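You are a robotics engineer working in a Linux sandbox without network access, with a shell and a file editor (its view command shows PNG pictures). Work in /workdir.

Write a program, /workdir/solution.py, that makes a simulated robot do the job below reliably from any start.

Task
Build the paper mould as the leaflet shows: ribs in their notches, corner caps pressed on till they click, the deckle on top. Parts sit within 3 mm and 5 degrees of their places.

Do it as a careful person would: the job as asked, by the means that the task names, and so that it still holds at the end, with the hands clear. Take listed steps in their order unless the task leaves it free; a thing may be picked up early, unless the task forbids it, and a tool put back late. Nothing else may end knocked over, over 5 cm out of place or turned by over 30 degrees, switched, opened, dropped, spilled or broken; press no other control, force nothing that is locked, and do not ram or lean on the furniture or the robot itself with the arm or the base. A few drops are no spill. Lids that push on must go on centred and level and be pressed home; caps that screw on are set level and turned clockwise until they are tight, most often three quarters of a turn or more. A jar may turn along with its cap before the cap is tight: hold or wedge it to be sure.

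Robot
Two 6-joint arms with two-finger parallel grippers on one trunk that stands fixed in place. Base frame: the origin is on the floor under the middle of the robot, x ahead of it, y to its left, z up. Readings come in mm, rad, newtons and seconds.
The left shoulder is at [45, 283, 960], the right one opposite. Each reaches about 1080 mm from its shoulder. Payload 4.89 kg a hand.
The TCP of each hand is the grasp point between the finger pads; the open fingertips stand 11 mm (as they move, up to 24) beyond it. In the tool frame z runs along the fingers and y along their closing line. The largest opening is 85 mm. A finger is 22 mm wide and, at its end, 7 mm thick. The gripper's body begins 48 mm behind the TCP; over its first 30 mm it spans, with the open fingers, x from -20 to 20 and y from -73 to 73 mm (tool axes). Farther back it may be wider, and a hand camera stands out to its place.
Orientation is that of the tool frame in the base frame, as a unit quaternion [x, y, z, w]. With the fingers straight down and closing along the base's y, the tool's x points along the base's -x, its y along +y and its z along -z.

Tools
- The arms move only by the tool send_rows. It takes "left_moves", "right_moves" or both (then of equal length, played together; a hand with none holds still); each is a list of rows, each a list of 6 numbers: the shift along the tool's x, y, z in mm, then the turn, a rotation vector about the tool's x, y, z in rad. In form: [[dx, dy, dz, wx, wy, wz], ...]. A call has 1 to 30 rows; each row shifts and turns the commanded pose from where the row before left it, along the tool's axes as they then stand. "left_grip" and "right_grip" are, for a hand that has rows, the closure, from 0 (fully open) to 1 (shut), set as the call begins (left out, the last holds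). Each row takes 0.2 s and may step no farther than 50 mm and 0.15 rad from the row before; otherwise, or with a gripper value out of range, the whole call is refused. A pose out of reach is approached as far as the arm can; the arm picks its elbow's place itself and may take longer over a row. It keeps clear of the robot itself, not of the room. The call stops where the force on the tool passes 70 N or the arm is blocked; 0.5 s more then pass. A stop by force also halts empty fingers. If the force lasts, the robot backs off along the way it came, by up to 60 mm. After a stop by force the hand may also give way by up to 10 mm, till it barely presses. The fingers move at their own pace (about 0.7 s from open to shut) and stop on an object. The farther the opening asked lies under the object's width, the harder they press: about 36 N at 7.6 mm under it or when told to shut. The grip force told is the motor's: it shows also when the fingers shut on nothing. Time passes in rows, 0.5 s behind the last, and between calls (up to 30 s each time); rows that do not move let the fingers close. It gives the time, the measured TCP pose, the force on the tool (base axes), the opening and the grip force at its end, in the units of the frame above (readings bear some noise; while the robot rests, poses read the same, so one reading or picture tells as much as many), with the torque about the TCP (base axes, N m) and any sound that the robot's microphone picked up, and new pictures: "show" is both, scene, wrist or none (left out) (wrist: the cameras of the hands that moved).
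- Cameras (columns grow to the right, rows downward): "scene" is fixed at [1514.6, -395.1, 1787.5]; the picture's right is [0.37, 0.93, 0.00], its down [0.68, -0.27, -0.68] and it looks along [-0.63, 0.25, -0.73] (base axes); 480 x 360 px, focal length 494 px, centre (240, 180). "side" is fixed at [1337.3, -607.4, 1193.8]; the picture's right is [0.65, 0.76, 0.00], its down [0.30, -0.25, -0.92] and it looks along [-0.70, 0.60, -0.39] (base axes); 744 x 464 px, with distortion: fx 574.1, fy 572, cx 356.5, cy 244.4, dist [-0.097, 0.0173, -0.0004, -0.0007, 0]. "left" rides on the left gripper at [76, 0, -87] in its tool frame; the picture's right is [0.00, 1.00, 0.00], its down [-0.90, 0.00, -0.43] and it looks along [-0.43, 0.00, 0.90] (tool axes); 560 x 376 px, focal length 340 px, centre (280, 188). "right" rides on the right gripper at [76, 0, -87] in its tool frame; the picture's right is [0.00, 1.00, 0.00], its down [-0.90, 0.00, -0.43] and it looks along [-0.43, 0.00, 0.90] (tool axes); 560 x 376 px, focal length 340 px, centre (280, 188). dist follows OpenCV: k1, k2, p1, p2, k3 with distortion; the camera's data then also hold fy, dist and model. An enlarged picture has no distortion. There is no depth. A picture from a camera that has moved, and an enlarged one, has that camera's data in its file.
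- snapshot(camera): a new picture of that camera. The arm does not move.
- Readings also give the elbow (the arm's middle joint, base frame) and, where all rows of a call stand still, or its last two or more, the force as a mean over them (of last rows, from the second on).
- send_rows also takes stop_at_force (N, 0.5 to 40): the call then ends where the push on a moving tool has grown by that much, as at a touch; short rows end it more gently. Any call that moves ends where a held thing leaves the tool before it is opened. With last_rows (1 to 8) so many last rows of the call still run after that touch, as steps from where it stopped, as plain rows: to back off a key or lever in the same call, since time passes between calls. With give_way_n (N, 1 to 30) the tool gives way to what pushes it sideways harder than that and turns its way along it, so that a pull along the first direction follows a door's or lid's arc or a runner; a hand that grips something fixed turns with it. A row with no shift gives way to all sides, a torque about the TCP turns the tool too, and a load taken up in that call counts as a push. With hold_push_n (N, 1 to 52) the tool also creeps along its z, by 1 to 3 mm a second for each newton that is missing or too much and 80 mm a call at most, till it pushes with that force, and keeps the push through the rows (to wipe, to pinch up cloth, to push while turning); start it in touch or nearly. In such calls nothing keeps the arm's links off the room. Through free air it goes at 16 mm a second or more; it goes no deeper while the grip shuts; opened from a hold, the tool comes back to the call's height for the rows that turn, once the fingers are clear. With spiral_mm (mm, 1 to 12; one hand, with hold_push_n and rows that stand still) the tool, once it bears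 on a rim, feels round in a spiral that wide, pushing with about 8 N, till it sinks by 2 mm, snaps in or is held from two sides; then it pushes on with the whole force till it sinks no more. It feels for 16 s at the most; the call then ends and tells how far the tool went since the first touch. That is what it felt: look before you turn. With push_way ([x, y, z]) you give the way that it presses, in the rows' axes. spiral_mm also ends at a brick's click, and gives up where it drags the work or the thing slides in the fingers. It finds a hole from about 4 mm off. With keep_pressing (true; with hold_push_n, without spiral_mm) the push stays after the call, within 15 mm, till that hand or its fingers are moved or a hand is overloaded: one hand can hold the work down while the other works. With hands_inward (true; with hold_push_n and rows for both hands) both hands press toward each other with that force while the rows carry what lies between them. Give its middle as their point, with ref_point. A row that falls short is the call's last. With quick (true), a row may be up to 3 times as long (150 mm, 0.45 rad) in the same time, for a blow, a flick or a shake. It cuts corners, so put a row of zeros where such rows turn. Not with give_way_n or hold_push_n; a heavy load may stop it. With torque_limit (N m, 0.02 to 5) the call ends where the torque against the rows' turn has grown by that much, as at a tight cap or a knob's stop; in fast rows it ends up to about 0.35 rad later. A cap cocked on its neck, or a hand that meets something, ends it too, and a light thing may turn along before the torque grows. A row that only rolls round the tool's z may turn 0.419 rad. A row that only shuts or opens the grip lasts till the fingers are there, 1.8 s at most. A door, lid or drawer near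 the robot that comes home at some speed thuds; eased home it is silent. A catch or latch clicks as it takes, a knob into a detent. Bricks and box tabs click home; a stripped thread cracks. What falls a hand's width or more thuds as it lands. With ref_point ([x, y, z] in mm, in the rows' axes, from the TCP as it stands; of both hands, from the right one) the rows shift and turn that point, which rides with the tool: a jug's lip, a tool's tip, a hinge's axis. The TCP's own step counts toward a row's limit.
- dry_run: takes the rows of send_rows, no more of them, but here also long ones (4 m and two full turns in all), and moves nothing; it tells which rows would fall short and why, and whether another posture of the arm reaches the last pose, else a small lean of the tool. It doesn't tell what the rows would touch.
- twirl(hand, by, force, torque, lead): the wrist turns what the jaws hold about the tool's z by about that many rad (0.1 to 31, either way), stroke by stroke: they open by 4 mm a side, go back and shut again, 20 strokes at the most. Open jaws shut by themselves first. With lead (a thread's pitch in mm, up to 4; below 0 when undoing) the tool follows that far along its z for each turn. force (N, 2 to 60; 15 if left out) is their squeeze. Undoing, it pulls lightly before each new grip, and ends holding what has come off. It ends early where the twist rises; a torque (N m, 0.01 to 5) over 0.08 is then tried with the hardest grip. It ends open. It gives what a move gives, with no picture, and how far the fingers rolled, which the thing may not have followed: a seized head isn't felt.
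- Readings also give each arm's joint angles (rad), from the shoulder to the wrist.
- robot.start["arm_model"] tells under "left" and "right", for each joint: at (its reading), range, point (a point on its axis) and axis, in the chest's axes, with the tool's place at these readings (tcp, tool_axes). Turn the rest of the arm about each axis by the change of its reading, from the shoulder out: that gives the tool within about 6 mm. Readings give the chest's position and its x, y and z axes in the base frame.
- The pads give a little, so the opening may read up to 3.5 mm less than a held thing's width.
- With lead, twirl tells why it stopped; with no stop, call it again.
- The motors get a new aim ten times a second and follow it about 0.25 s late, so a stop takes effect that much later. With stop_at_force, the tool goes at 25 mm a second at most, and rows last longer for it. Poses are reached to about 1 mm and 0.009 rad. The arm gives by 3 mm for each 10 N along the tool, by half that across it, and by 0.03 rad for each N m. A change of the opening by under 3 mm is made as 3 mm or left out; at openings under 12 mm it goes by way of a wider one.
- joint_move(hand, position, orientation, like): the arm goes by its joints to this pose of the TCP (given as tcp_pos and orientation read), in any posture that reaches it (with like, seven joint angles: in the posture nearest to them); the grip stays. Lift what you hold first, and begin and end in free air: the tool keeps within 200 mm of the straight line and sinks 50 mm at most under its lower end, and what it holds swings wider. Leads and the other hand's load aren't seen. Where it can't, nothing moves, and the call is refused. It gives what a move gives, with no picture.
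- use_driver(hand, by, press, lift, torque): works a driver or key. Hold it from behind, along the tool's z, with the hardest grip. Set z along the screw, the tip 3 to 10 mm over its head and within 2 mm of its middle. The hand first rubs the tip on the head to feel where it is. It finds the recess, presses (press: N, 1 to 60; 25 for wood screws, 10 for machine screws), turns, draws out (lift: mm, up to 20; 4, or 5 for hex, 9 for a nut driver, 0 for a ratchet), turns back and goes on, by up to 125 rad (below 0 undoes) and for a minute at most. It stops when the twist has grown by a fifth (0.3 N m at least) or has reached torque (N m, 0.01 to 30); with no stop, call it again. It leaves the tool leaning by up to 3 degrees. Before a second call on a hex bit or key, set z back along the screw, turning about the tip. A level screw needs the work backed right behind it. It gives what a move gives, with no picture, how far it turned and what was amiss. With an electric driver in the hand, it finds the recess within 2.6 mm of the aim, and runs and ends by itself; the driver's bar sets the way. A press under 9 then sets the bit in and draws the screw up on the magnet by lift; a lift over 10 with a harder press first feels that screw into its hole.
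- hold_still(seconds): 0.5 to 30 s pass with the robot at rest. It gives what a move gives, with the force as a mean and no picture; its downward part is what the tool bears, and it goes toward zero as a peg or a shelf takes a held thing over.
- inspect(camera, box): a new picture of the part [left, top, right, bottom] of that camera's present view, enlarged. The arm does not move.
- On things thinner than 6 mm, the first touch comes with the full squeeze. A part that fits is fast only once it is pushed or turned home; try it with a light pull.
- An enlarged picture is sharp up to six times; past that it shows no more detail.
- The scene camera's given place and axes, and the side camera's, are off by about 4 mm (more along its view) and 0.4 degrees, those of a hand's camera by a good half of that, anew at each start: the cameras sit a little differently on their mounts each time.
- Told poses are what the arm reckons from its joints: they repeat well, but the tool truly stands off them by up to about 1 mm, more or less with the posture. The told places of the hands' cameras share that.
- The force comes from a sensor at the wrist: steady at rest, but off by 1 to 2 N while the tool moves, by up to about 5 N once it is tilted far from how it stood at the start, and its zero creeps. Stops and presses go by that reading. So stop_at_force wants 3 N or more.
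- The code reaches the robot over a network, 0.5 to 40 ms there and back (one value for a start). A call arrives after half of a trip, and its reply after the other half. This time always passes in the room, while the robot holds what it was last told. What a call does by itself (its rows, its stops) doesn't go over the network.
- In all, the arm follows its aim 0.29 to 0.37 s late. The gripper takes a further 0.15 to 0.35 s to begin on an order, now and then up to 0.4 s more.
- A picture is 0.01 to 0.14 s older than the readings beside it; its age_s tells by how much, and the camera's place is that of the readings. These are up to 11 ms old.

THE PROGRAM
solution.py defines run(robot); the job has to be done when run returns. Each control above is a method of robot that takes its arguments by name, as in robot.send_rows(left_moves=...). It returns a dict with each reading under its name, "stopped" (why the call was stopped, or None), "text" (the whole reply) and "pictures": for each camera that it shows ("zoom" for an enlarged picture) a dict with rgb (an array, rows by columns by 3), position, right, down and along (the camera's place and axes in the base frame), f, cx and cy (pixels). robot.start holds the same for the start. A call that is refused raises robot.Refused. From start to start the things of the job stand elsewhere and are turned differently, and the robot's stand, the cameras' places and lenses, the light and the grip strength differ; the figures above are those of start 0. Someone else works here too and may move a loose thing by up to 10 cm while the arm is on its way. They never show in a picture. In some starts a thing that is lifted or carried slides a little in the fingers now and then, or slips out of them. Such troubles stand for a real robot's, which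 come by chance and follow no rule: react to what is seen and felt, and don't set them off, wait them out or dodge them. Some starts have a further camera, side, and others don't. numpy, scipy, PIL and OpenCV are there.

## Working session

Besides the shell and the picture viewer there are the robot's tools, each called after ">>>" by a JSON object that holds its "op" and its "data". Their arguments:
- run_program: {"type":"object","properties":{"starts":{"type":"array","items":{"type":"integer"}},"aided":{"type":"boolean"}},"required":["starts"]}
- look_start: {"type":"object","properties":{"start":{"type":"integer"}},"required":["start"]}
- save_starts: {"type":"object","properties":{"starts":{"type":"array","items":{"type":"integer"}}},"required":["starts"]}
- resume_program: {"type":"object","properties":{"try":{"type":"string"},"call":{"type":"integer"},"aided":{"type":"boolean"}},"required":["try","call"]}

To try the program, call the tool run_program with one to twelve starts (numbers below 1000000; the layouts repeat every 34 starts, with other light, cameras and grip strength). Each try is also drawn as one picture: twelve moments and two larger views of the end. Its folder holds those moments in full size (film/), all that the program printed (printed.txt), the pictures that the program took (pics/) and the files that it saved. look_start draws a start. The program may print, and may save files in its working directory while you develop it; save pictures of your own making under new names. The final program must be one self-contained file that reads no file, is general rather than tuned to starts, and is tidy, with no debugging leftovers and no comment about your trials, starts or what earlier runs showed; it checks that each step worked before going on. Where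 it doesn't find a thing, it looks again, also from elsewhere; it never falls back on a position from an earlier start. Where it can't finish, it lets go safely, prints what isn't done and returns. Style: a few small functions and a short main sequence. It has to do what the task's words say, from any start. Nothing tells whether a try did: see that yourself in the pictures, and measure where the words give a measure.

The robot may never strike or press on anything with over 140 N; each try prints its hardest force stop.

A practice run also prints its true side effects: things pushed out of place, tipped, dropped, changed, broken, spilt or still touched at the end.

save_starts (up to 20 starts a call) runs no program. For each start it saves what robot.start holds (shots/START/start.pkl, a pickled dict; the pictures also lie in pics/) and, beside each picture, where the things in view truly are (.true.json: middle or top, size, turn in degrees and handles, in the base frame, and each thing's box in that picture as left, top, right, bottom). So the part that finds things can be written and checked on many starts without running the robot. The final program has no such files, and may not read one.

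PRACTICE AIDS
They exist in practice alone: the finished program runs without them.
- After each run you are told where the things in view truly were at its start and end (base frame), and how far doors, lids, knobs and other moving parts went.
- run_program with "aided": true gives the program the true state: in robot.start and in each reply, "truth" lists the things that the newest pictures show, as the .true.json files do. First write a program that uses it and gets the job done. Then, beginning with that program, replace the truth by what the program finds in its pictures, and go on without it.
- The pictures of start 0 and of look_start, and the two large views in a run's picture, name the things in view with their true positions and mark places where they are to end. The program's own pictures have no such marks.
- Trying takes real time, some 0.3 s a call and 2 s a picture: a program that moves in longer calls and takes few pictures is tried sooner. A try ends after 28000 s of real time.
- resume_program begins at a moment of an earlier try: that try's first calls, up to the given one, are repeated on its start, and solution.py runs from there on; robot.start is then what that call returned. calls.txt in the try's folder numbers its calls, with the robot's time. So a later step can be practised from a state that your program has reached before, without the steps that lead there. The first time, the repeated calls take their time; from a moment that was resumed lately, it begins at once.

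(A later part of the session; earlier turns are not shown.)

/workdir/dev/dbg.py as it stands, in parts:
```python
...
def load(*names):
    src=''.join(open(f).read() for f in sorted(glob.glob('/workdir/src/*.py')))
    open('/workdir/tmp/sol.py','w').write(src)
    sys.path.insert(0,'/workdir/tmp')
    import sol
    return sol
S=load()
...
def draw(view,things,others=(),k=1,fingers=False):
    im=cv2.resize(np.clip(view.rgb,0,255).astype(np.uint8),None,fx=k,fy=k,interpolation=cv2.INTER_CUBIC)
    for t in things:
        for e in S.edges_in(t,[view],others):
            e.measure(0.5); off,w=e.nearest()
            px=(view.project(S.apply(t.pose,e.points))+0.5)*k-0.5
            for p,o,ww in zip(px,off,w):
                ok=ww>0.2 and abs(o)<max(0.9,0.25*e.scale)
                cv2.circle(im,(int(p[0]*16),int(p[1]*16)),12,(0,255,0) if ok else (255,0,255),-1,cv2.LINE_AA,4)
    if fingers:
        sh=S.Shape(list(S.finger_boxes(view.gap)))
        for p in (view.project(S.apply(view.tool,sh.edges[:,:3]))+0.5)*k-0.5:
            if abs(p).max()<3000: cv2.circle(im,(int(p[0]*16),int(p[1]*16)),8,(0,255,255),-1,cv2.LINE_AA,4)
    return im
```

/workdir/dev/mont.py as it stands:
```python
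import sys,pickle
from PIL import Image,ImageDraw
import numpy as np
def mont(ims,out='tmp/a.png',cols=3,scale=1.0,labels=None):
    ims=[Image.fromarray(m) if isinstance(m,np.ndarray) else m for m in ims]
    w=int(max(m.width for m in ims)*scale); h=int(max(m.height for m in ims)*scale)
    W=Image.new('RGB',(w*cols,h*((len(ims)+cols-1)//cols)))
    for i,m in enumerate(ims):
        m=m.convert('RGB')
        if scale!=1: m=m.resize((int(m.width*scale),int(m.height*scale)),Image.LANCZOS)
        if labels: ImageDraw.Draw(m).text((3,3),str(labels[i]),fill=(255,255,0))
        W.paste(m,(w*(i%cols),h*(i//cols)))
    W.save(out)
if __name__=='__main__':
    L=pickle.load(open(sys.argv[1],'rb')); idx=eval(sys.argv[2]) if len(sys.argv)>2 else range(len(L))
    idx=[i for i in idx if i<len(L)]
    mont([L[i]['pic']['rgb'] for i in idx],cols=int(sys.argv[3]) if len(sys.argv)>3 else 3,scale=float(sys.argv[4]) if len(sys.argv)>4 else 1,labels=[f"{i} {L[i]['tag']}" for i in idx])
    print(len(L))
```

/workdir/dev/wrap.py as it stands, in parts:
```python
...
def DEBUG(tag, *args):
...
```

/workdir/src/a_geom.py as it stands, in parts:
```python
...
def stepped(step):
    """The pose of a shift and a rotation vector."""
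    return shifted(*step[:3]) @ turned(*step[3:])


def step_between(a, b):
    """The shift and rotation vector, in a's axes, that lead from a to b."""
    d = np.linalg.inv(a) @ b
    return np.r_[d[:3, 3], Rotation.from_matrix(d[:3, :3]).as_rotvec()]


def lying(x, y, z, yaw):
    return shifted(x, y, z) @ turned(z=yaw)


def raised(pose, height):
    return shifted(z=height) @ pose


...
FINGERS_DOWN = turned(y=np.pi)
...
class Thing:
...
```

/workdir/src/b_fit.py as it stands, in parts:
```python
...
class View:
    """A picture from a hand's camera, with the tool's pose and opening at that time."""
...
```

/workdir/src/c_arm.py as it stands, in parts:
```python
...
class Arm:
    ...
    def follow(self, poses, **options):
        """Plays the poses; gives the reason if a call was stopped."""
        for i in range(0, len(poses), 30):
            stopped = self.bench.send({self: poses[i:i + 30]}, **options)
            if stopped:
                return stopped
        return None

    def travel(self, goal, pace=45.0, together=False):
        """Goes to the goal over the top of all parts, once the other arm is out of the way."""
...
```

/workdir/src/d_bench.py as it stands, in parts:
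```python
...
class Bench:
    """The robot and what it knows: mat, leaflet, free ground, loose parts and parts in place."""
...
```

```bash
    zero = [arm.force for arm in bench.arms]
    squeeze(bench, zero)
    above = raised(seat(), LEAD["screen"] + 8)
    carry_screen(bench, screen, raised(screen.pose, above[2, 3] - screen.place[2]), zero)
    carry_screen(bench, screen, above, zero)
    for attempt in range(6):
        change, error = sight_screen(bench, screen, seat)
        if error < 0.7 + 0.1 * attempt and attempt:
            break
        carry_screen(bench, screen, raised(change @ screen.pose, LEAD["screen"]), zero)
    drop = screen.place[2] - seat()[2, 3] - SCREEN_TIPS - 1.5
    move_both(bench, [raised(arm.aim, -drop) for arm in bench.arms], 1.5, stop_at_force=5)
    DEBUG("screen down", [arm.force for arm in bench.arms])
    move_both(bench, [arm.aim @ shifted(x=7) for arm in bench.arms], 2.0)
    move_both(bench, [raised(arm.aim, LOOK_HEIGHT) for arm in bench.arms], 20.0)
    screen.pose = seat()
    bench.loose.remove(screen)
    bench.built[name] = screen
    for arm in bench.arms:
        arm.set_gap(85)
        measure_built(bench, [arm.view()])


# ---------------------------------------------------------------- the leaflet's steps

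def leaflet_steps(bench):
    """Name, kind and seat of each part in turn; a seat follows the side rails as last measured."""
    def on_rails(x, height=0.0):
        first, second = bench.built["labelled side rail"], bench.built["plain side rail"]
        points = np.array([apply(first.pose, [x, 0, 0]), apply(second.pose, [-x, 0, 0])])
        points[:, 2] = bench.table + MAT_THICKNESS + height
        return points

    def across(x, height):
        a, b = on_rails(x, height)
        return lying(*(a + b) / 2, np.arctan2(b[1] - a[1], b[0] - a[0]))

    def on_pins(height):
        (c, a), (d, b) = on_rails(-PIN_X, height), on_rails(PIN_X, height)
        return pose_through([a, b, c, d])

    top = FRAME_HEIGHT + SCREEN_THICKNESS
    steps = [("labelled side rail", "side rail", lambda: bench.mat.pose @ shifted(0, -PIN_Y, MAT_THICKNESS)),
             ("plain side rail", "side rail",
              lambda: levelled(bench.built["labelled side rail"].pose) @ shifted(y=2 * PIN_Y) @ turned(z=np.pi))]
    steps += [(f"end rail {i + 1}", "end rail", partial(across, x, 0)) for i, x in enumerate((-PIN_X, PIN_X))]
    steps += [(f"rib {i + 1}", "rib", partial(across, x, NOTCH_FLOOR)) for i, x in enumerate(NOTCHES)]
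    steps += [("screen", "screen", partial(on_pins, FRAME_HEIGHT))]
    steps += [(f"cap {i + 1}", "cap", lambda x=x, y=y: shifted(*on_rails(x, top)[int(y > 0)])) for i, (x, y) in enumerate(CORNERS)]
    return steps + [("deckle", "deckle", partial(on_pins, top))]


def clear_site(bench, keep):
    """Lays aside all loose parts but this one that are in the way of the frame."""
    site = Thing("screen", bench.mat.pose)
    for part in list(bench.loose):
        if part is not keep and part.kind != "screen" and site.plan_distance(part.outline).min() < 20:
            set_aside(bench, part)


def do_step(bench, name, kind, seat):
    choice = [part for part in bench.loose if part.kind == kind]
    if not choice:
        raise Trouble(f"no loose {kind} is in sight")
    if name == "labelled side rail":
        part = bench.labelled_rail()
    else:
        part = min(choice, key=lambda part: np.linalg.norm(part.place - seat()[:3, 3]))
    clear_site(bench, part)
    (lay_screen if kind == "screen" else fit_in)(bench, name, part, seat)


def run(robot):
    bench = Bench(robot)
    DEBUG("bench", bench)
    overview = bench.find_workplace()
    bench.find_loose_parts(overview + bench.calibrate_cameras(overview))
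    for name, kind, seat in leaflet_steps(bench):
        do_step(bench, name, kind, seat)
    for arm in bench.arms:
        arm.park()
E
sed -i 's/^import itertools$/import itertools\nfrom functools import partial/' src/a_geom.py
cat > dev/wrap.py <<'E'


# ======== dev wrapper
import pickle, traceback, time
np.set_printoptions(precision=2, suppress=True, linewidth=220)
_D = {"bench": None, "n": 0, "rec": None, "dump": []}
def _fmt(a):
    if isinstance(a, Thing): return f"<{a.kind} {a.place.round(1)} {np.degrees(yaw_of(a.pose)):.1f}>"
    if isinstance(a, View): return f"v{a.id}"
    if isinstance(a, np.ndarray) and a.shape == (4, 4): return f"P{a[:3,3].round(1)}{Rotation.from_matrix(a[:3,:3]).as_euler('xyz',degrees=True).round(1)}"
    if isinstance(a, np.ndarray) and a.shape == (6,): return f"[{a[0]:.2f} {a[1]:.2f} {a[2]:.2f}|{a[3]*1e3:.0f} {a[4]*1e3:.0f} {a[5]*1e3:.1f}]"
    if isinstance(a, (list, tuple)): return "(" + " ".join(_fmt(x) for x in a) + ")"
    if isinstance(a, (float, np.floating)): return f"{a:.2f}"
    return str(a).replace("\n", " ")
_vinit = View.__init__
def _vi(self, picture, arm):
    _vinit(self, picture, arm)
    self.id = len(_D["rec"].log) - 1 if _D["rec"] else -1
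View.__init__ = _vi
def DEBUG(tag, *args):
    if tag == "bench": _D["bench"] = args[0]; return
    b = _D["bench"]
    if tag == "trials": args = (args[0], " ".join(f"{t[0]:.2f}/{t[1]:.2f}" for t in args[1]))
    if tag == "built": args = args[1:]
    views = [v for a in args for v in (a if isinstance(a, list) else [a]) if isinstance(v, View)]
    if views and b:
        _D["dump"].append((tag, [(v.id, v.arm.side, v.tool, v.gap, v.arm.mount) for v in views], [(t.kind, t.pose) for t in b.parts]))
    print(f"#{len(_D['rec'].log) - 1}", tag, *[_fmt(a) for a in args], file=_D["out"], flush=True)
class Recorder:
    def __init__(s, robot):
        s._r = robot; s.start = robot.start; s.Refused = robot.Refused; s.log = []; s.keep('start', {}, robot.start)
    def keep(s, n, kw, r):
        r = dict(r)
        r['pictures'] = {k: {**p, 'rgb': cv2.imencode('.png', np.asarray(p['rgb']))[1]} for k, p in (r.get('pictures') or {}).items()}
        s.log.append((n, kw, r))
    def __getattr__(s, name):
        f = getattr(s._r, name)
        def call(**kw):
            r = f(**kw); s.keep(name, kw, r)
            if r.get("stopped") and "stop_at_force" not in kw: DEBUG("STOPPED", r["stopped"])
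            for line in r["text"].split("\n"):
                if "sound" in line or "heard" in line: DEBUG("SOUND", line)
            return r
        return call
_run = run
def run(robot):
    _D["rec"] = Recorder(robot); _D["out"] = open("log.txt", "w"); t0 = time.time()
    try:
        _run(_D["rec"])
    except Exception:
        DEBUG("CRASH", traceback.format_exc()); print(traceback.format_exc()[-400:])
    DEBUG("end", _D["rec"].log[-1][2].get("t"), time.time() - t0, time.process_time())
    pickle.dump((_D["rec"].log, _D["dump"]), open("rec.pkl", "wb"))
E
cat > dev/build.sh <<'E'
#!/bin/bash
cd /workdir
if [ "$1" = final ]; then cat src/*.py | grep -v '^ *DEBUG(' > solution.py; else cat src/*.py dev/wrap.py $1 > solution.py; fi
python3 -m py_compile solution.py && wc -l solution.py
E
chmod +x dev/build.sh; dev/build.sh
```

```text
1295 solution.py
```

>>> {"op": "run_program", "data": {"starts": [0]}}

```text
start 0: the program ran to its end; ended at 197 s after 149 calls; force stops 0; side effects: none; picture: runs/011_start0/film.png
truly, at the start (base frame, mm): labelled side rail middle [650.0, -49.0, 759.0], turned 0.0 degrees; plain side rail middle [685.0, -174.0, 757.0], turned -178.0 degrees; end rail middle [490.0, -113.0, 751.0], turned 15.0 degrees; end rail middle [426.0, -101.0, 751.0], turned 0.0 degrees; mould rib middle [637.0, -121.0, 747.0], turned 85.0 degrees; mould rib middle [745.0, 102.0, 749.0], turned -162.0 degrees; mould rib middle [883.0, -118.0, 747.0], turned -14.0 degrees; mould rib middle [968.0, -133.0, 747.0], turned -154.0 degrees; wire screen middle [350.0, 85.0, 757.0], turned -5.0 degrees; deckle frame middle [912.0, 69.0, 746.0], turned -1.0 degrees; corner cap middle [343.0, -36.0, 748.0], turned 53.0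 degrees; corner cap middle [656.0, -4.0, 750.0], turned -149.0 degrees; corner cap middle [383.0, -116.0, 748.0], turned -163.0 degrees; corner cap middle [621.0, 67.0, 750.0], turned -63.0 degrees; mould leaflet middle [694.0, 328.0, 873.0], turned 8.0 degrees
truly, at the end (base frame, mm): labelled side rail middle [651.0, -50.0, 759.0], turned 0.0 degrees; plain side rail middle [685.0, -175.0, 757.0], turned -178.0 degrees; end rail middle [490.0, -113.0, 751.0], turned 15.0 degrees; end rail middle [426.0, -101.0, 751.0], turned 0.0 degrees; mould rib middle [637.0, -121.0, 747.0], turned 85.0 degrees; mould rib middle [703.0, 149.0, 747.0], turned -94.0 degrees; mould rib middle [883.0, -118.0, 747.0], turned -14.0 degrees; mould rib middle [968.0, -133.0, 747.0], turned -154.0 degrees; wire screen middle [350.0, 85.0, 757.0], turned -5.0 degrees; deckle frame middle [912.0, 69.0, 746.0], turned -1.0 degrees; corner cap middle [343.0, -36.0, 748.0], turned 53.0 degrees; corner cap middle [734.0, -108.0, 748.0], turned -149.0 degrees; corner cap middle [383.0, -116.0, 748.0], turned -163.0 degrees; corner cap middle [510.0, 133.0, 748.0], turned -64.0 degrees; paint pan middle [1110.0, -130.0, 747.0], turned 0.0 degrees; paint pan middle [1110.0, -52.0, 747.0], turned -1.0 degrees
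1057, in fit_in
    arm.travel(raised(goal() @ arm.grip, 55), 30.0)
    ~~~~~~~~~~^^^^^^^^^^^^^^^^^^^^^^^^^^^^^^^^^^^^^
  File "solution.py", line 657, in travel
    raise Trouble(f"the {self.side} arm was stopped on its way: {stopped}")
<run_path>.Trouble: the right arm was stopped on its way: stopped in row 4 (right hand): the held thing left the tool; the commanded pose is now the measured one
```

```bash
cd /workdir && cut -c1-260 runs/011_start0/log.txt; wc -l src/*.py dev/wrap.py; cat > dev/rv.py <<'E'
"""python3 dev/rv.py RUN ids [cols scale]: draws recorded views with the model overlaid"""
from dbg import *
S.DEBUG=lambda *a:None
class A: pass
def rec(run):
    return pickle.load(open(glob.glob(f'/workdir/runs/{run}*/rec.pkl')[0],'rb'))
def pic(log,i):
    p=dict(list(log[i][2]['pictures'].values())[0]); p['rgb']=cv2.imdecode(p['rgb'],1); return p
def view(log,dump,i):
    for tag,vs,things in dump[::-1]:
        for id,side,tool,gap,mount in vs:
            if id==i:
                a=A(); a.pose,a.gap,a.mount,a.side=tool,gap,mount,side
                return S.View(pic(log,i),a),[S.Thing(*t) for t in things],tag
    return None,None,None
if __name__=='__main__':
    log,dump=rec(sys.argv[1]); ims=[]; lab=[]
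    for i in eval(sys.argv[2]+','):
        v,T,tag=view(log,dump,abs(i))
        ims.append(pic(log,abs(i))['rgb'] if v is None or i<0 else draw(v,T,T)); lab.append(f'{i} {tag}')
    mont(ims,cols=int(sys.argv[3]) if len(sys.argv)>3 else 3,scale=float(sys.argv[4]) if len(sys.argv)>4 else 1,labels=lab)
E
sed -i 's/S.edges_in(t,\[view\],others)/S.edges_in([t],[view],others)/; s/0.25\*e.scale/0.35*e.scale/' dev/dbg.py
```

```text
#20 workplace 0.82 650.00 20.00 0.00 (0.54 708.00 228.00 0.13)
#45 calibration 0.94 P[650.   19.9 739.2][-0. -0.  0.] ([0.13 3.54 -5.54|1 0 0.7] [1.54 -0.36 3.46|-3 -5 1.1])
#45 trials screen 0.93/0.87 0.66/0.34 0.65/0.33
#45 trials deckle 0.89/0.92 0.50/0.43 0.46/0.43
#45 trials side rail 0.95/0.80 0.79/0.92 0.61/0.57 0.52/0.52
#45 trials end rail 0.81/0.88 0.67/0.90 0.51/0.24
#45 trials rib 0.92/0.74 0.92/0.98 0.89/0.89 0.79/0.98 0.65/0.32
#45 trials cap 0.94/0.83 0.92/0.76 0.81/0.86 0.77/0.82 0.64/0.00 0.59/0.00
#45 loose (<screen [349.6  85.7 756.2] -5.1> <deckle [912.4  68.6 740.7] -0.5> <side rail [649.7 -50.  740.9] 0.0> <side rail [ 685.1 -174.5  739.9] -178.2> <end rail [ 425.9 -101.   740.1] -90.0> <end rail [ 489.7 -112.7  740.2] -75.2> <rib [ 637.3 -121.8  73
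#49 label (0.19 0.11) v49
#52 label (0.05 0.05) v52
#52 aside <rib [746.3 102.2 740.6] -71.6> P[702.  147.9 739.2][ 0.   0.  -4.1] right P[-0.   0.  26.5][180.   0. 180.]
#54 refit <rib [745.6 101.9 740.5] -71.7> 0.99 (v54)
#58 gripped <rib [745.6 101.9 740.5] -71.7> 8.00 [-0.49 0.57 -0.56|-0 3 -2.1]
#61 held <rib [703.4 148.6 755. ] -4.2> 0.91 [0.56 0.36 -0.03|-0 0 0.6] (v61)
#62 lowered -0.69 stopped in row 13 (right hand): the force on the tool changed by as much as was asked; the commanded pose now lies on the row's line, as far along as the tool got [-0.3 -0.5  0.8] [1.54 0.90 -0.69|2 -2 -4.0]
#66 refit <rib [703.7 148.6 738.7] -4.3> 0.99 (v66)
#66 aside <cap [656.3  -3.9 740.6] -0.0> P[ 734.  -108.1  739.2][ 0.  0. -0.] right P[-0.  -0.  26.5][-180.    0. -150.]
#68 refit <cap [656.5  -4.2 740.6] -0.0> 1.00 (v68)
#72 gripped <cap [656.5  -4.2 740.6] -0.0> 12.70 [0.18 -0.26 0.28|-0 0 -4.8]
#75 held <cap [ 734.1 -108.3  754.4] 0.3> 0.93 [0.05 0.34 0.04|0 0 0.0] (v75)
#76 lowered -0.47 stopped in row 12 (right hand): the force on the tool changed by as much as was asked; the commanded pose now lies on the row's line, as far along as the tool got [ 0.  -0.6  0.8] [0.13 -0.09 -0.47|0 0 4.7]
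#80 refit <cap [ 733.6 -108.6  739.2] 0.3> 1.00 (v80)
#80 aside <cap [621.3  68.  740.5] 0.0> P[510.  131.9 739.2][0. 0. 0.] right P[-0.  -0.  26.5][-180.    0. -150.]
#82 refit <cap [620.9  67.7 740.5] 0.0> 1.00 (v82)
#86 gripped <cap [620.9  67.7 740.5] 0.0> 12.70 [-0.81 0.13 0.59|1 2 3.8]
#89 held <cap [510.5 133.4 754.4] -0.2> 0.93 [0.43 0.54 0.07|-0 0 0.0] (v89)
#90 lowered -0.44 stopped in row 12 (right hand): the force on the tool changed by as much as was asked; the commanded pose now lies on the row's line, as far along as the tool got [-0.9 -0.1  0.1] [0.40 1.55 -0.44|1 7 -3.7]
#94 refit <cap [509.9 133.  739.2] -0.2> 1.00 (v94)
#94 fit in labelled side rail right P[-0.  0. 31.][180.   0. 180.]
#96 refit <side rail [649.9 -49.3 742.3] -0.1> 0.90 (v96)
#100 gripped <side rail [649.9 -49.3 742.3] -0.1> 22.00 [-0.75 -0.60 -1.16|4 -6 -3.0]
#103 held <side rail [650.1 -49.8 797.1] 0.0> 1.00 [-0.16 0.16 0.11|-0 2 -0.2] (v103)
#106 held <side rail [650.9 -50.  749.9] 0.1> 0.99 [-0.09 -0.01 0.07|-0 0 -0.1] (v105 v106)
#106 align 0 [-0.94 0.89 -8.72|1 6 -1.1] 1.56 [-0.78 -0.85 -0.65|1 -6 -1.2]
#109 held <side rail [651.2 -50.  749.8] 0.0> 0.99 [-0.00 0.01 0.01|0 0 0.1] (v108 v109)
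#109 align 1 [-1.25 0.90 -8.64|-1 4 -0.8] 2.08 [-1.09 -0.95 -0.62|-1 -4 -0.8]
#112 held <side rail [651.2 -50.1 749.6] 0.1> 0.99 [0.01 -0.01 -0.01|-0 -0 0.1] (v111 v112)
#112 align 2 [-1.21 1.03 -8.43|-0 3 -2.0] 2.02 [-1.09 -1.05 -0.44|-1 -3 -2.0]
#115 held <side rail [651.2 -50.1 749.4] 0.2> 0.98 [-0.00 -0.01 0.00|-0 -0 0.0] (v114 v115)
#115 align 3 [-1.29 1.03 -8.23|2 5 -4.2] 2.14 [-1.09 -0.94 -0.23|2 -5 -4.2]
#118 held <side rail [651.2 -50.  749.9] 0.2> 0.98 [0.00 -0.01 0.00|-0 -0 -0.0] (v117 v118)
#118 align 4 [-1.24 0.94 -8.73|2 6 -4.0] 2.07 [-0.99 -0.84 -0.73|2 -6 -4.1]
#121 held <side rail [651.3 -50.  749.5] 0.4> 1.00 [-0.00 -0.00 0.00|-0 -0 0.1] (v120 v121)
#121 align 5 [-1.32 0.99 -8.33|3 3 -6.6] 2.31 [-1.19 -0.84 -0.33|3 -3 -6.5]
#124 held <side rail [651.1 -49.7 749.3] 0.3> 0.99 [-0.01 0.01 0.01|0 0 -0.0] (v123 v124)
#124 align 6 [-1.12 0.67 -8.14|1 3 -5.2] 1.86 [-0.99 -0.64 -0.14|1 -4 -5.2]
#127 held <side rail [651.  -49.7 749.6] 0.2> 0.99 [0.01 -0.00 -0.01|-0 -0 0.0] (v126 v127)
#127 align 7 [-1.09 0.67 -8.44|3 3 -3.2] 1.82 [-0.99 -0.54 -0.44|3 -3 -3.2]
#130 held <side rail [651.  -49.8 749.3] 0.1> 0.99 [-0.00 -0.00 0.00|-0 0 0.0] (v129 v130)
#130 align 8 [-1.09 0.75 -8.13|5 3 -2.4] 1.81 [-0.99 -0.54 -0.14|5 -3 -2.5]
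#133 held <side rail [651.1 -49.9 749.1] 0.0> 0.99 [-0.00 0.00 0.00|-0 0 0.0] (v132 v133)
#133 align 9 [-1.13 0.86 -7.94|3 1 -0.5] 1.88 [-1.08 -0.74 0.06|3 -1 -0.5]
#136 held <side rail [651.  -49.9 748.6] 0.0> 0.99 [0.00 -0.00 -0.00|-0 -0 -0.0] (v135 v136)
#136 align 10 [-1.00 0.87 -7.44|3 0 -0.3] 1.66 [-0.98 -0.74 0.56|3 -0 -0.3]
#137 lowered 1.14 stopped in row 7 (right hand): the force on the tool changed by as much as was asked; the commanded pose now lies on the row's line, as far along as the tool got [-0.2 -0.3  1.2] [0.83 -0.74 1.14|-3 2 -0.1]
#141 placed labelled side rail 0.89 [1.46 -1.01 0.07|-0 -0 0.5] (v141)
#141 fit in plain side rail right P[ 0. -0. 31.][180.   0.  -0.]
#143 refit <side rail [ 685.1 -175.   740.1] -178.3> 0.98 (v143)
#147 gripped <side rail [ 685.1 -175.   740.1] -178.3> 22.00 [-1.19 0.21 0.14|0 -4 -0.2]
#149 STOPPED stopped in row 4 (right hand): the held thing left the tool; the commanded pose is now the measured one
#149 CRASH Traceback (most recent call last):   File "solution.py", line 1291, in run     _run(_D["rec"])     ~~~~^^^^^^^^^^^   File "solution.py", line 1240, in run     do_step(bench, name, kind, seat)     ~~~~~~~^^^^^^^^^^^^^^^^^^^^^^^^^   File "solution.py"
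#149 end 196.90 202.19 15.96
  208 src/a_geom.py
  163 src/b_fit.py
  147 src/b_gfind.py
  166 src/c_arm.py
  163 src/d_bench.py
  234 src/e_handle.py
  161 src/f_main.py
   53 dev/wrap.py
 1295 total
```

```bash
cd /workdir && cat > dev/calls.py <<'E'
from rv import *
log,dump=rec(sys.argv[1])
for i in eval(sys.argv[2]):
    n,kw,r=log[i]
    sides=[s for s in('left','right') if s+'_moves' in kw] or ([kw['camera']] if kw.get('camera') in('left','right') else ['left','right'])
    print(i,n,{k:(len(v) if 'moves' in k else v) for k,v in kw.items()},r.get('t'),*[f"{s[0]} {r.get(s+'_tcp_pos')} F{r.get(s+'_wrist_force')} T{r.get(s+'_wrist_torque')} gap {r.get(s+'_finger_gap')} {r.get(s+'_gripper_force')}" for s in sides],(r.get('stopped') or '')[:70])
    if len(sys.argv)>3: print(r['text'])
E
python3 dev/calls.py 011 'range(144,150)'; python3 dev/calls.py 011 '[149]' t; python3 dev/rv.py 011 '49,52,61,75,105,106' 3
```

```text
144 send_rows {'right_moves': 1, 'right_grip': 0.6235294117647059} 190.1 r [685.3, -174.4, 835.7] F[-0.1, 0.1, 0.3] T[-0.01, 0.0, -0.01] gap 31.5 0.1 
145 send_rows {'right_moves': 2} 191.1 r [685.4, -174.5, 811.4] F[-0.4, 0.0, 0.2] T[-0.01, -0.04, 0.01] gap 31.5 0.1 
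146 send_rows {'right_moves': 8, 'stop_at_force': 7} 193.4 r [686.2, -174.7, 771.1] F[0.2, -0.2, 0.1] T[0.02, 0.05, 0.01] gap 31.5 0.0 
147 send_rows {'right_moves': 1, 'right_grip': 1.0} 194.6 r [686.3, -174.8, 771.0] F[-0.5, 0.1, 1.9] T[-0.06, 0.18, 0.01] gap 22.0 35.7 
148 send_rows {'right_moves': 2} 195.6 r [686.2, -174.7, 786.2] F[0.2, -0.7, -1.0] T[0.09, 0.04, -0.02] gap 22.0 35.5 
149 send_rows {'right_moves': 11} 196.9 r [681.5, -144.2, 819.9] F[-0.4, 0.2, -0.6] T[-0.04, -0.06, -0.01] gap 0.0 28.8 stopped in row 4 (right hand): the held thing left the tool; the comma
149 send_rows {'right_moves': 11} 196.9 r [681.5, -144.2, 819.9] F[-0.4, 0.2, -0.6] T[-0.04, -0.06, -0.01] gap 0.0 28.8 stopped in row 4 (right hand): the held thing left the tool; the comma
t: 196.9
left_tcp_pos: [328.2, 499.2, 1109.1]
left_orientation: [-0.001, 1.0, 0.0, -0.002]
left_wrist_force: [-0.4, -0.1, -0.3]
left_wrist_torque: [-0.02, -0.07, 0.01]
left_finger_gap: 85.1
left_gripper_force: 0.1
left_joint angles: [-0.784, -0.609, 0.0, 2.07, 1.459, 1.573, -0.782]
left_elbow: [-107.1, 243.1, 1309.0]
right_tcp_pos: [681.5, -144.2, 819.9]
right_orientation: [-0.015, 1.0, 0.0, 0.003]
right_wrist_force: [-0.4, 0.2, -0.6]
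right_wrist_torque: [-0.04, -0.06, -0.01]
right_finger_gap: 0.0
right_gripper_force: 28.8
right_joint angles: [0.22, 0.642, 0.0, 1.585, 2.234, 1.573, 0.19]
right_elbow: [307.0, -358.1, 1300.0]
right joints allow a turn about the tool's z of: [2.793, -3.142]
chest position: [-0.0, 0.1, 959.9]
chest axes: [[1.0, 0.0, 0.0001], [0.0, 1.0, -0.0001], [-0.0001, 0.0001, 1.0]]
stopped in row 4 (right hand): the held thing left the tool; the commanded pose is now the measured one
```

View /workdir/tmp/a.png

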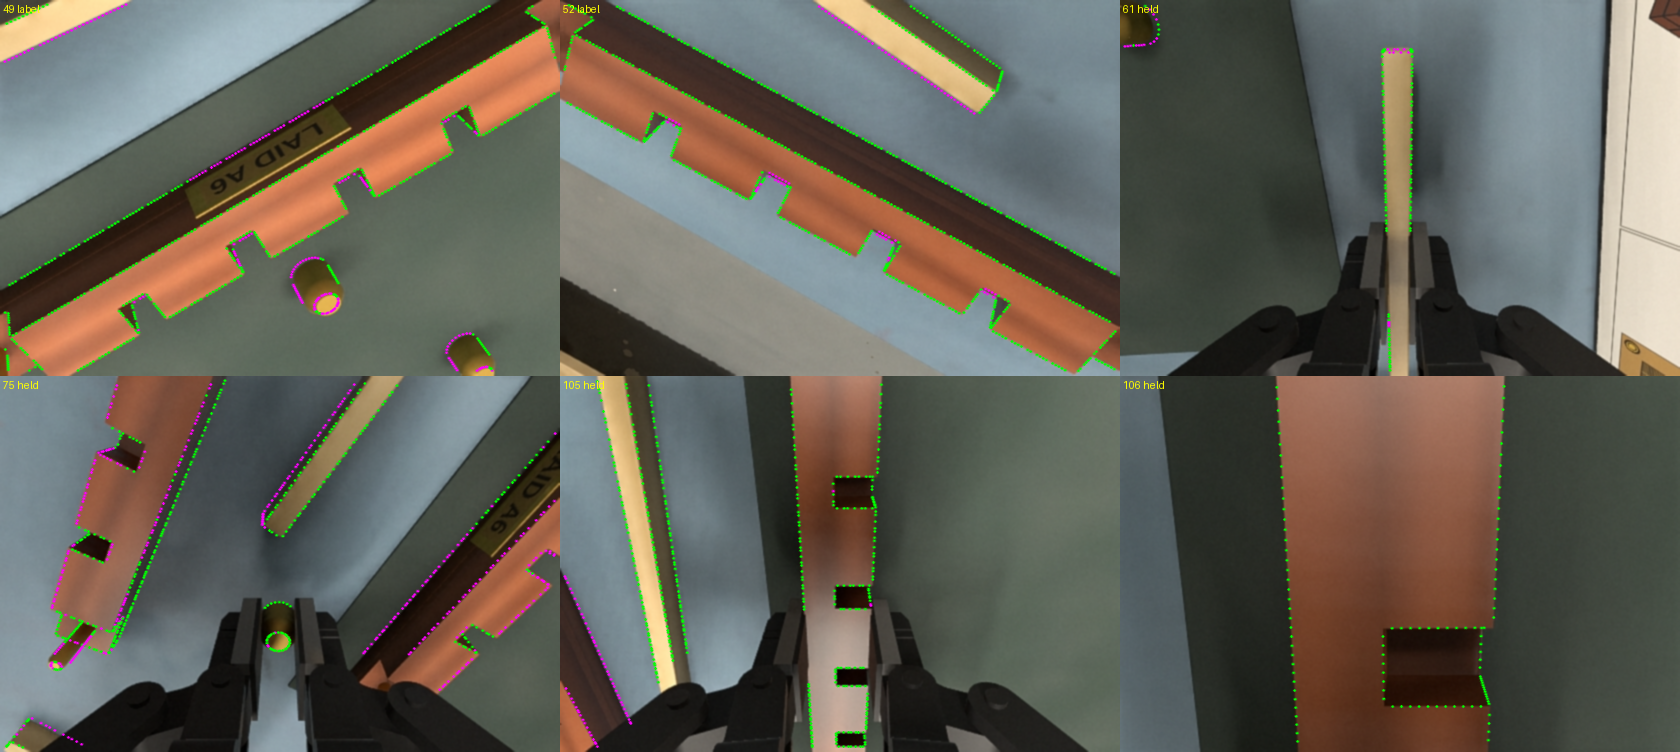

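```bash
cd /workdir && cat dev/p3.py; cut -c1-110 runs/007_start0/printed.txt | head -70
```

```text
def run(robot):
    b=B(robot); h='right'
    cp,cR=b.pose(h); rec=[]
    def to(p,R,tag,tail=0,pic=False):
        nonlocal cp,cR
        rows=b.rows(cp,cR,np.array(p,float),R)+[[0]*6]*tail
        b.r=robot.send_rows(right_moves=rows); cp,cR=np.array(p,float),R
        m,mR=b.pose(h)
        e=Rot.from_matrix(mR@DOWN.T).as_euler('xyz')*1000; c=Rot.from_matrix(cR@DOWN.T).as_euler('xyz')*1000
        rec.append((tag,cp,c,m,e,b.r['right_joint angles']))
    P=np.array([650.,20,850]); to(P,DOWN,'go')
    for ax in range(3):
        for k in list(range(0,16))+list(range(16,-1,-1)):
            to(P+np.eye(3)[ax]*0.15*k,DOWN,'lin%d'%ax)
    for ax,f in enumerate((Rx,Ry,Rz)):
        for k in list(range(0,14))+list(range(14,-1,-1)):
            to(P,f(0.0015*k)@DOWN,'rot%d'%ax)
    rng=np.random.default_rng(0)
    for k in range(30):
        d=rng.uniform(-1.5,1.5,3); R=Rz(rng.uniform(-.02,.02))@DOWN
        to(P+d+[0,0,10],R,'up'); to(P+d,R,'rand')
    for k in range(10):
        to(P,DOWN,'rep',tail=k%3*2); to(P+rng.uniform(-8,8,3),DOWN,'away')
    pickle.dump(rec,open('rec.pkl','wb'))
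```

```bash
cd /workdir && cat > dev/p6.py <<'E'
def _run(robot):
    b=Bench(robot); b.leaflet=lying(650,400,740,0); L,R=b.arms; L.parked=True
    G=lying(650,-20,860,0.5)@FINGERS_DOWN; R.travel(G); rng=np.random.default_rng(1)
    def go(tag,bias,way):
        g=G@stepped(np.array(bias,float))
        R.follow([g@stepped(np.array(w,float)) for w in way]+[raised(g,6),raised(g,3),g])
        DEBUG(tag,np.array(bias,float),step_between(G,R.pose))
    for k in range(14): go('A',[0,.15*k,0,0,0,0],[[0,0,-10,0,0,0]])
    for k in range(14): go('B',[0,.15*k,0,0,0,0],[[0,-4,-10,0,0,0],[0,-4,-10,0,0,0]])
    for k in range(14): go('C',[0,0,0,0,0,.0015*k],[[0,0,-10,0,0,-.04],[0,0,-10,0,0,-.04]])
    for k in range(14): go('D',[0,0,0,0,0,0],[[*rng.uniform(-4,4,2),-10,0,0,0]])
    for k in range(14): go('E',[0,0,0,0,0,0],[[*rng.uniform(-4,4,2),-10,*rng.uniform(-.05,.05,3)] for _ in range(2)])
    for k in range(14): go('F',[0,0,0,0,0,0],[[0,0,-10,0,0,rng.uniform(-.1,.1)]])
E
dev/build.sh dev/p6.py
```

```text
1308 solution.py
```

>>> {"op": "run_program", "data": {"starts": [0]}}

```text
start 0: the program ran to its end; ended at 132 s after 85 calls; force stops 0; side effects: none; picture: runs/012_start0/film.png
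truly, at the start (base frame, mm): labelled side rail middle [650.0, -49.0, 759.0], turned 0.0 degrees; plain side rail middle [685.0, -174.0, 757.0], turned -178.0 degrees; end rail middle [490.0, -113.0, 751.0], turned 15.0 degrees; end rail middle [426.0, -101.0, 751.0], turned 0.0 degrees; mould rib middle [637.0, -121.0, 747.0], turned 85.0 degrees; mould rib middle [745.0, 102.0, 749.0], turned -162.0 degrees; mould rib middle [883.0, -118.0, 747.0], turned -14.0 degrees; mould rib middle [968.0, -133.0, 747.0], turned -154.0 degrees; wire screen middle [350.0, 85.0, 757.0], turned -5.0 degrees; deckle frame middle [912.0, 69.0, 746.0], turned -1.0 degrees; corner cap middle [343.0, -36.0, 748.0], turned 53.0 degrees; corner cap middle [656.0, -4.0, 750.0], turned -149.0 degrees; corner cap middle [383.0, -116.0, 748.0], turned -163.0 degrees; corner cap middle [621.0, 67.0, 750.0], turned -63.0 degrees; mould leaflet middle [694.0, 328.0, 873.0], turned 8.0 degrees
truly, at the end (base frame, mm): labelled side rail middle [650.0, -49.0, 759.0], turned 0.0 degrees; plain side rail middle [685.0, -174.0, 757.0], turned -178.0 degrees; end rail middle [490.0, -113.0, 751.0], turned 15.0 degrees; end rail middle [426.0, -101.0, 751.0], turned 0.0 degrees; mould rib middle [637.0, -121.0, 747.0], turned 85.0 degrees; mould rib middle [745.0, 102.0, 749.0], turned -162.0 degrees; mould rib middle [883.0, -118.0, 747.0], turned -14.0 degrees; mould rib middle [968.0, -133.0, 747.0], turned -154.0 degrees; wire screen middle [350.0, 85.0, 757.0], turned -5.0 degrees; deckle frame middle [912.0, 69.0, 746.0], turned -1.0 degrees; corner cap middle [343.0, -36.0, 748.0], turned 53.0 degrees; corner cap middle [656.0, -4.0, 750.0], turned -149.0 degrees; corner cap middle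 [383.0, -116.0, 748.0], turned -163.0 degrees; corner cap middle [621.0, 67.0, 750.0], turned -63.0 degrees; mould leaflet middle [694.0, 328.0, 873.0], turned 8.0 degrees
```

```bash
cd /workdir && cut -d' ' -f2,4,8- runs/012_start0/log.txt | paste - - | cut -c1-150
```

```text
A 0.00 [-0.15 0.49 -0.30|-6 -1 2.8]	A 0.15 [-0.10 0.40 -0.20|-4 1 2.8]
A 0.30 [-0.29 0.53 0.50|-4 1 2.8]	A 0.45 [-0.20 0.57 0.50|-4 1 2.8]
A 0.60 [-0.11 0.62 0.40|-4 1 2.8]	A 0.75 [-0.11 0.62 0.30|-4 1 2.8]
A 0.90 [-0.07 0.76 0.30|-4 1 2.8]	A 1.05 [-0.06 0.53 -0.10|-4 1 2.8]
A 1.20 [-0.02 0.67 -0.10|-4 1 2.8]	A 1.35 [-0.25 0.66 0.40|-4 1 2.8]
A 1.50 [-0.03 0.89 -0.30|-4 1 2.8]	A 1.65 [-0.03 0.89 -0.20|-4 1 2.8]
A 1.80 [-0.03 0.89 -0.10|-4 1 2.8]	A 1.95 [-0.22 1.02 -0.40|-4 1 2.8]
B 0.00 [-0.20 -0.68 0.30|-4 1 2.8]	B 0.15 [-0.20 -0.68 0.40|-4 1 2.8]
B 0.30 [-0.16 -0.54 0.20|-4 1 2.8]	B 0.45 [-0.67 -0.02 -0.40|-4 1 2.8]
B 0.60 [-0.54 0.16 0.50|-4 1 2.8]	B 0.75 [-0.32 0.17 0.10|-4 1 2.8]
B 0.90 [-0.28 0.30 0.10|-4 1 2.8]	B 1.05 [0.02 0.58 0.00|-4 1 2.8]
B 1.20 [0.02 0.58 0.20|-4 1 2.8]	B 1.35 [0.06 0.72 0.00|-4 1 2.8]
B 1.50 [-0.26 0.89 -0.30|-4 1 2.8]	B 1.65 [-0.22 1.02 0.40|-4 1 2.8]
B 1.80 [-0.09 1.21 0.30|-4 1 2.8]	B 1.95 [-0.18 1.16 0.30|-4 1 2.8]
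C 0.00 [-0.02 -0.81 -0.10|-4 -1 0.8]	C 0.00 [-0.02 -0.81 -0.40|-4 -1 0.8]
C 0.00 [-0.15 -0.77 -0.40|-4 -1 7.1]	C 0.00 [-0.20 -0.68 -0.50|-4 -1 2.8]
C 0.00 [-0.06 -0.72 0.00|-2 -0 4.7]	C 0.00 [-0.11 -0.63 0.10|-1 -2 7.1]
C 0.00 [-0.20 -0.68 -0.20|-1 -2 7.1]	C 0.00 [-0.25 -0.59 -0.10|0 0 11.0]
C 0.00 [-0.25 -0.59 -0.10|0 -2 11.0]	C 0.00 [-0.25 -0.59 -0.40|0 -2 11.0]
C 0.00 [-0.25 -0.59 -0.20|1 -4 15.4]	C 0.00 [-0.29 -0.50 -0.10|1 -4 15.4]
C 0.00 [-0.24 -0.81 -0.40|2 -1 19.3]	C 0.00 [-0.15 -0.77 0.00|2 -1 19.3]
D 0.00 [-0.24 -0.81 0.00|2 -1 4.7]	D 0.00 [-0.37 -0.77 -0.40|2 -1 4.7]
D 0.00 [-0.16 -0.54 -0.60|2 -1 2.8]	D 0.00 [0.02 -0.45 0.00|2 -1 2.8]
D 0.00 [-0.15 -0.77 0.10|2 -1 2.8]	D 0.00 [-0.37 -0.77 0.00|2 -1 2.8]
D 0.00 [-0.46 -0.82 -0.10|2 -1 4.7]	D 0.00 [-0.29 -0.73 -0.10|2 -1 2.8]
D 0.00 [-0.25 -0.59 0.10|2 -1 2.8]	D 0.00 [-0.38 -0.55 -0.30|2 -1 2.8]
D 0.00 [-0.52 -0.51 -0.30|2 -1 2.8]	D 0.00 [-0.47 -0.60 -0.30|2 -1 2.8]
D 0.00 [-0.52 -0.51 -0.50|4 -1 4.7]	D 0.00 [-0.49 -0.15 0.00|2 -1 2.8]
E 0.00 [-0.42 -0.69 0.30|4 1 4.7]	E 0.00 [-0.07 -0.49 0.50|-1 -2 2.8]
E 0.00 [-0.04 -0.14 0.20|2 0 -3.0]	E 0.00 [-0.61 -0.34 0.20|-0 0 -1.1]
E 0.00 [0.14 -0.26 0.50|2 0 0.8]	E 0.00 [-0.52 -0.51 0.10|-1 -2 -3.0]
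E 0.00 [-0.24 -0.81 0.00|-0 0 -1.1]	E 0.00 [-0.07 -0.49 -0.40|0 0 0.8]
E 0.00 [-0.26 -0.14 0.20|-4 -1 0.8]	E 0.00 [0.02 -0.45 0.20|0 -2 -1.1]
E 0.00 [-0.15 -0.77 -0.20|3 5 2.8]	E 0.00 [-0.43 -0.46 0.20|4 1 0.8]
E 0.00 [-0.21 -0.46 0.20|4 1 -3.0]	E 0.00 [0.10 -0.18 -0.10|-2 -0 4.7]
F 0.00 [-0.34 -0.42 0.20|3 3 -1.1]	F 0.00 [-0.26 -0.37 0.00|1 2 0.8]
F 0.00 [-0.22 -0.23 0.10|2 0 -1.1]	F 0.00 [-0.22 -0.23 0.10|2 -1 0.8]
F 0.00 [-0.22 -0.23 0.10|3 -3 -1.1]	F 0.00 [-0.43 -0.46 0.20|-4 1 -3.0]
F 0.00 [-0.42 -0.69 -0.10|-2 1 -1.1]	F 0.00 [-0.33 -0.64 -0.10|-2 1 -1.1]
F 0.00 [-0.21 -0.46 0.10|1 -4 -1.1]	F 0.00 [-0.17 -0.32 0.20|1 -4 -1.1]
F 0.00 [-0.26 -0.37 0.10|-5 3 0.8]	F 0.00 [-0.30 -0.28 0.00|1 -4 -3.0]
F 0.00 [-0.66 -0.25 -0.10|8 2 4.7]	F 0.00 [-0.57 -0.20 -0.30|8 2 -5.5]
end 100.43	
```

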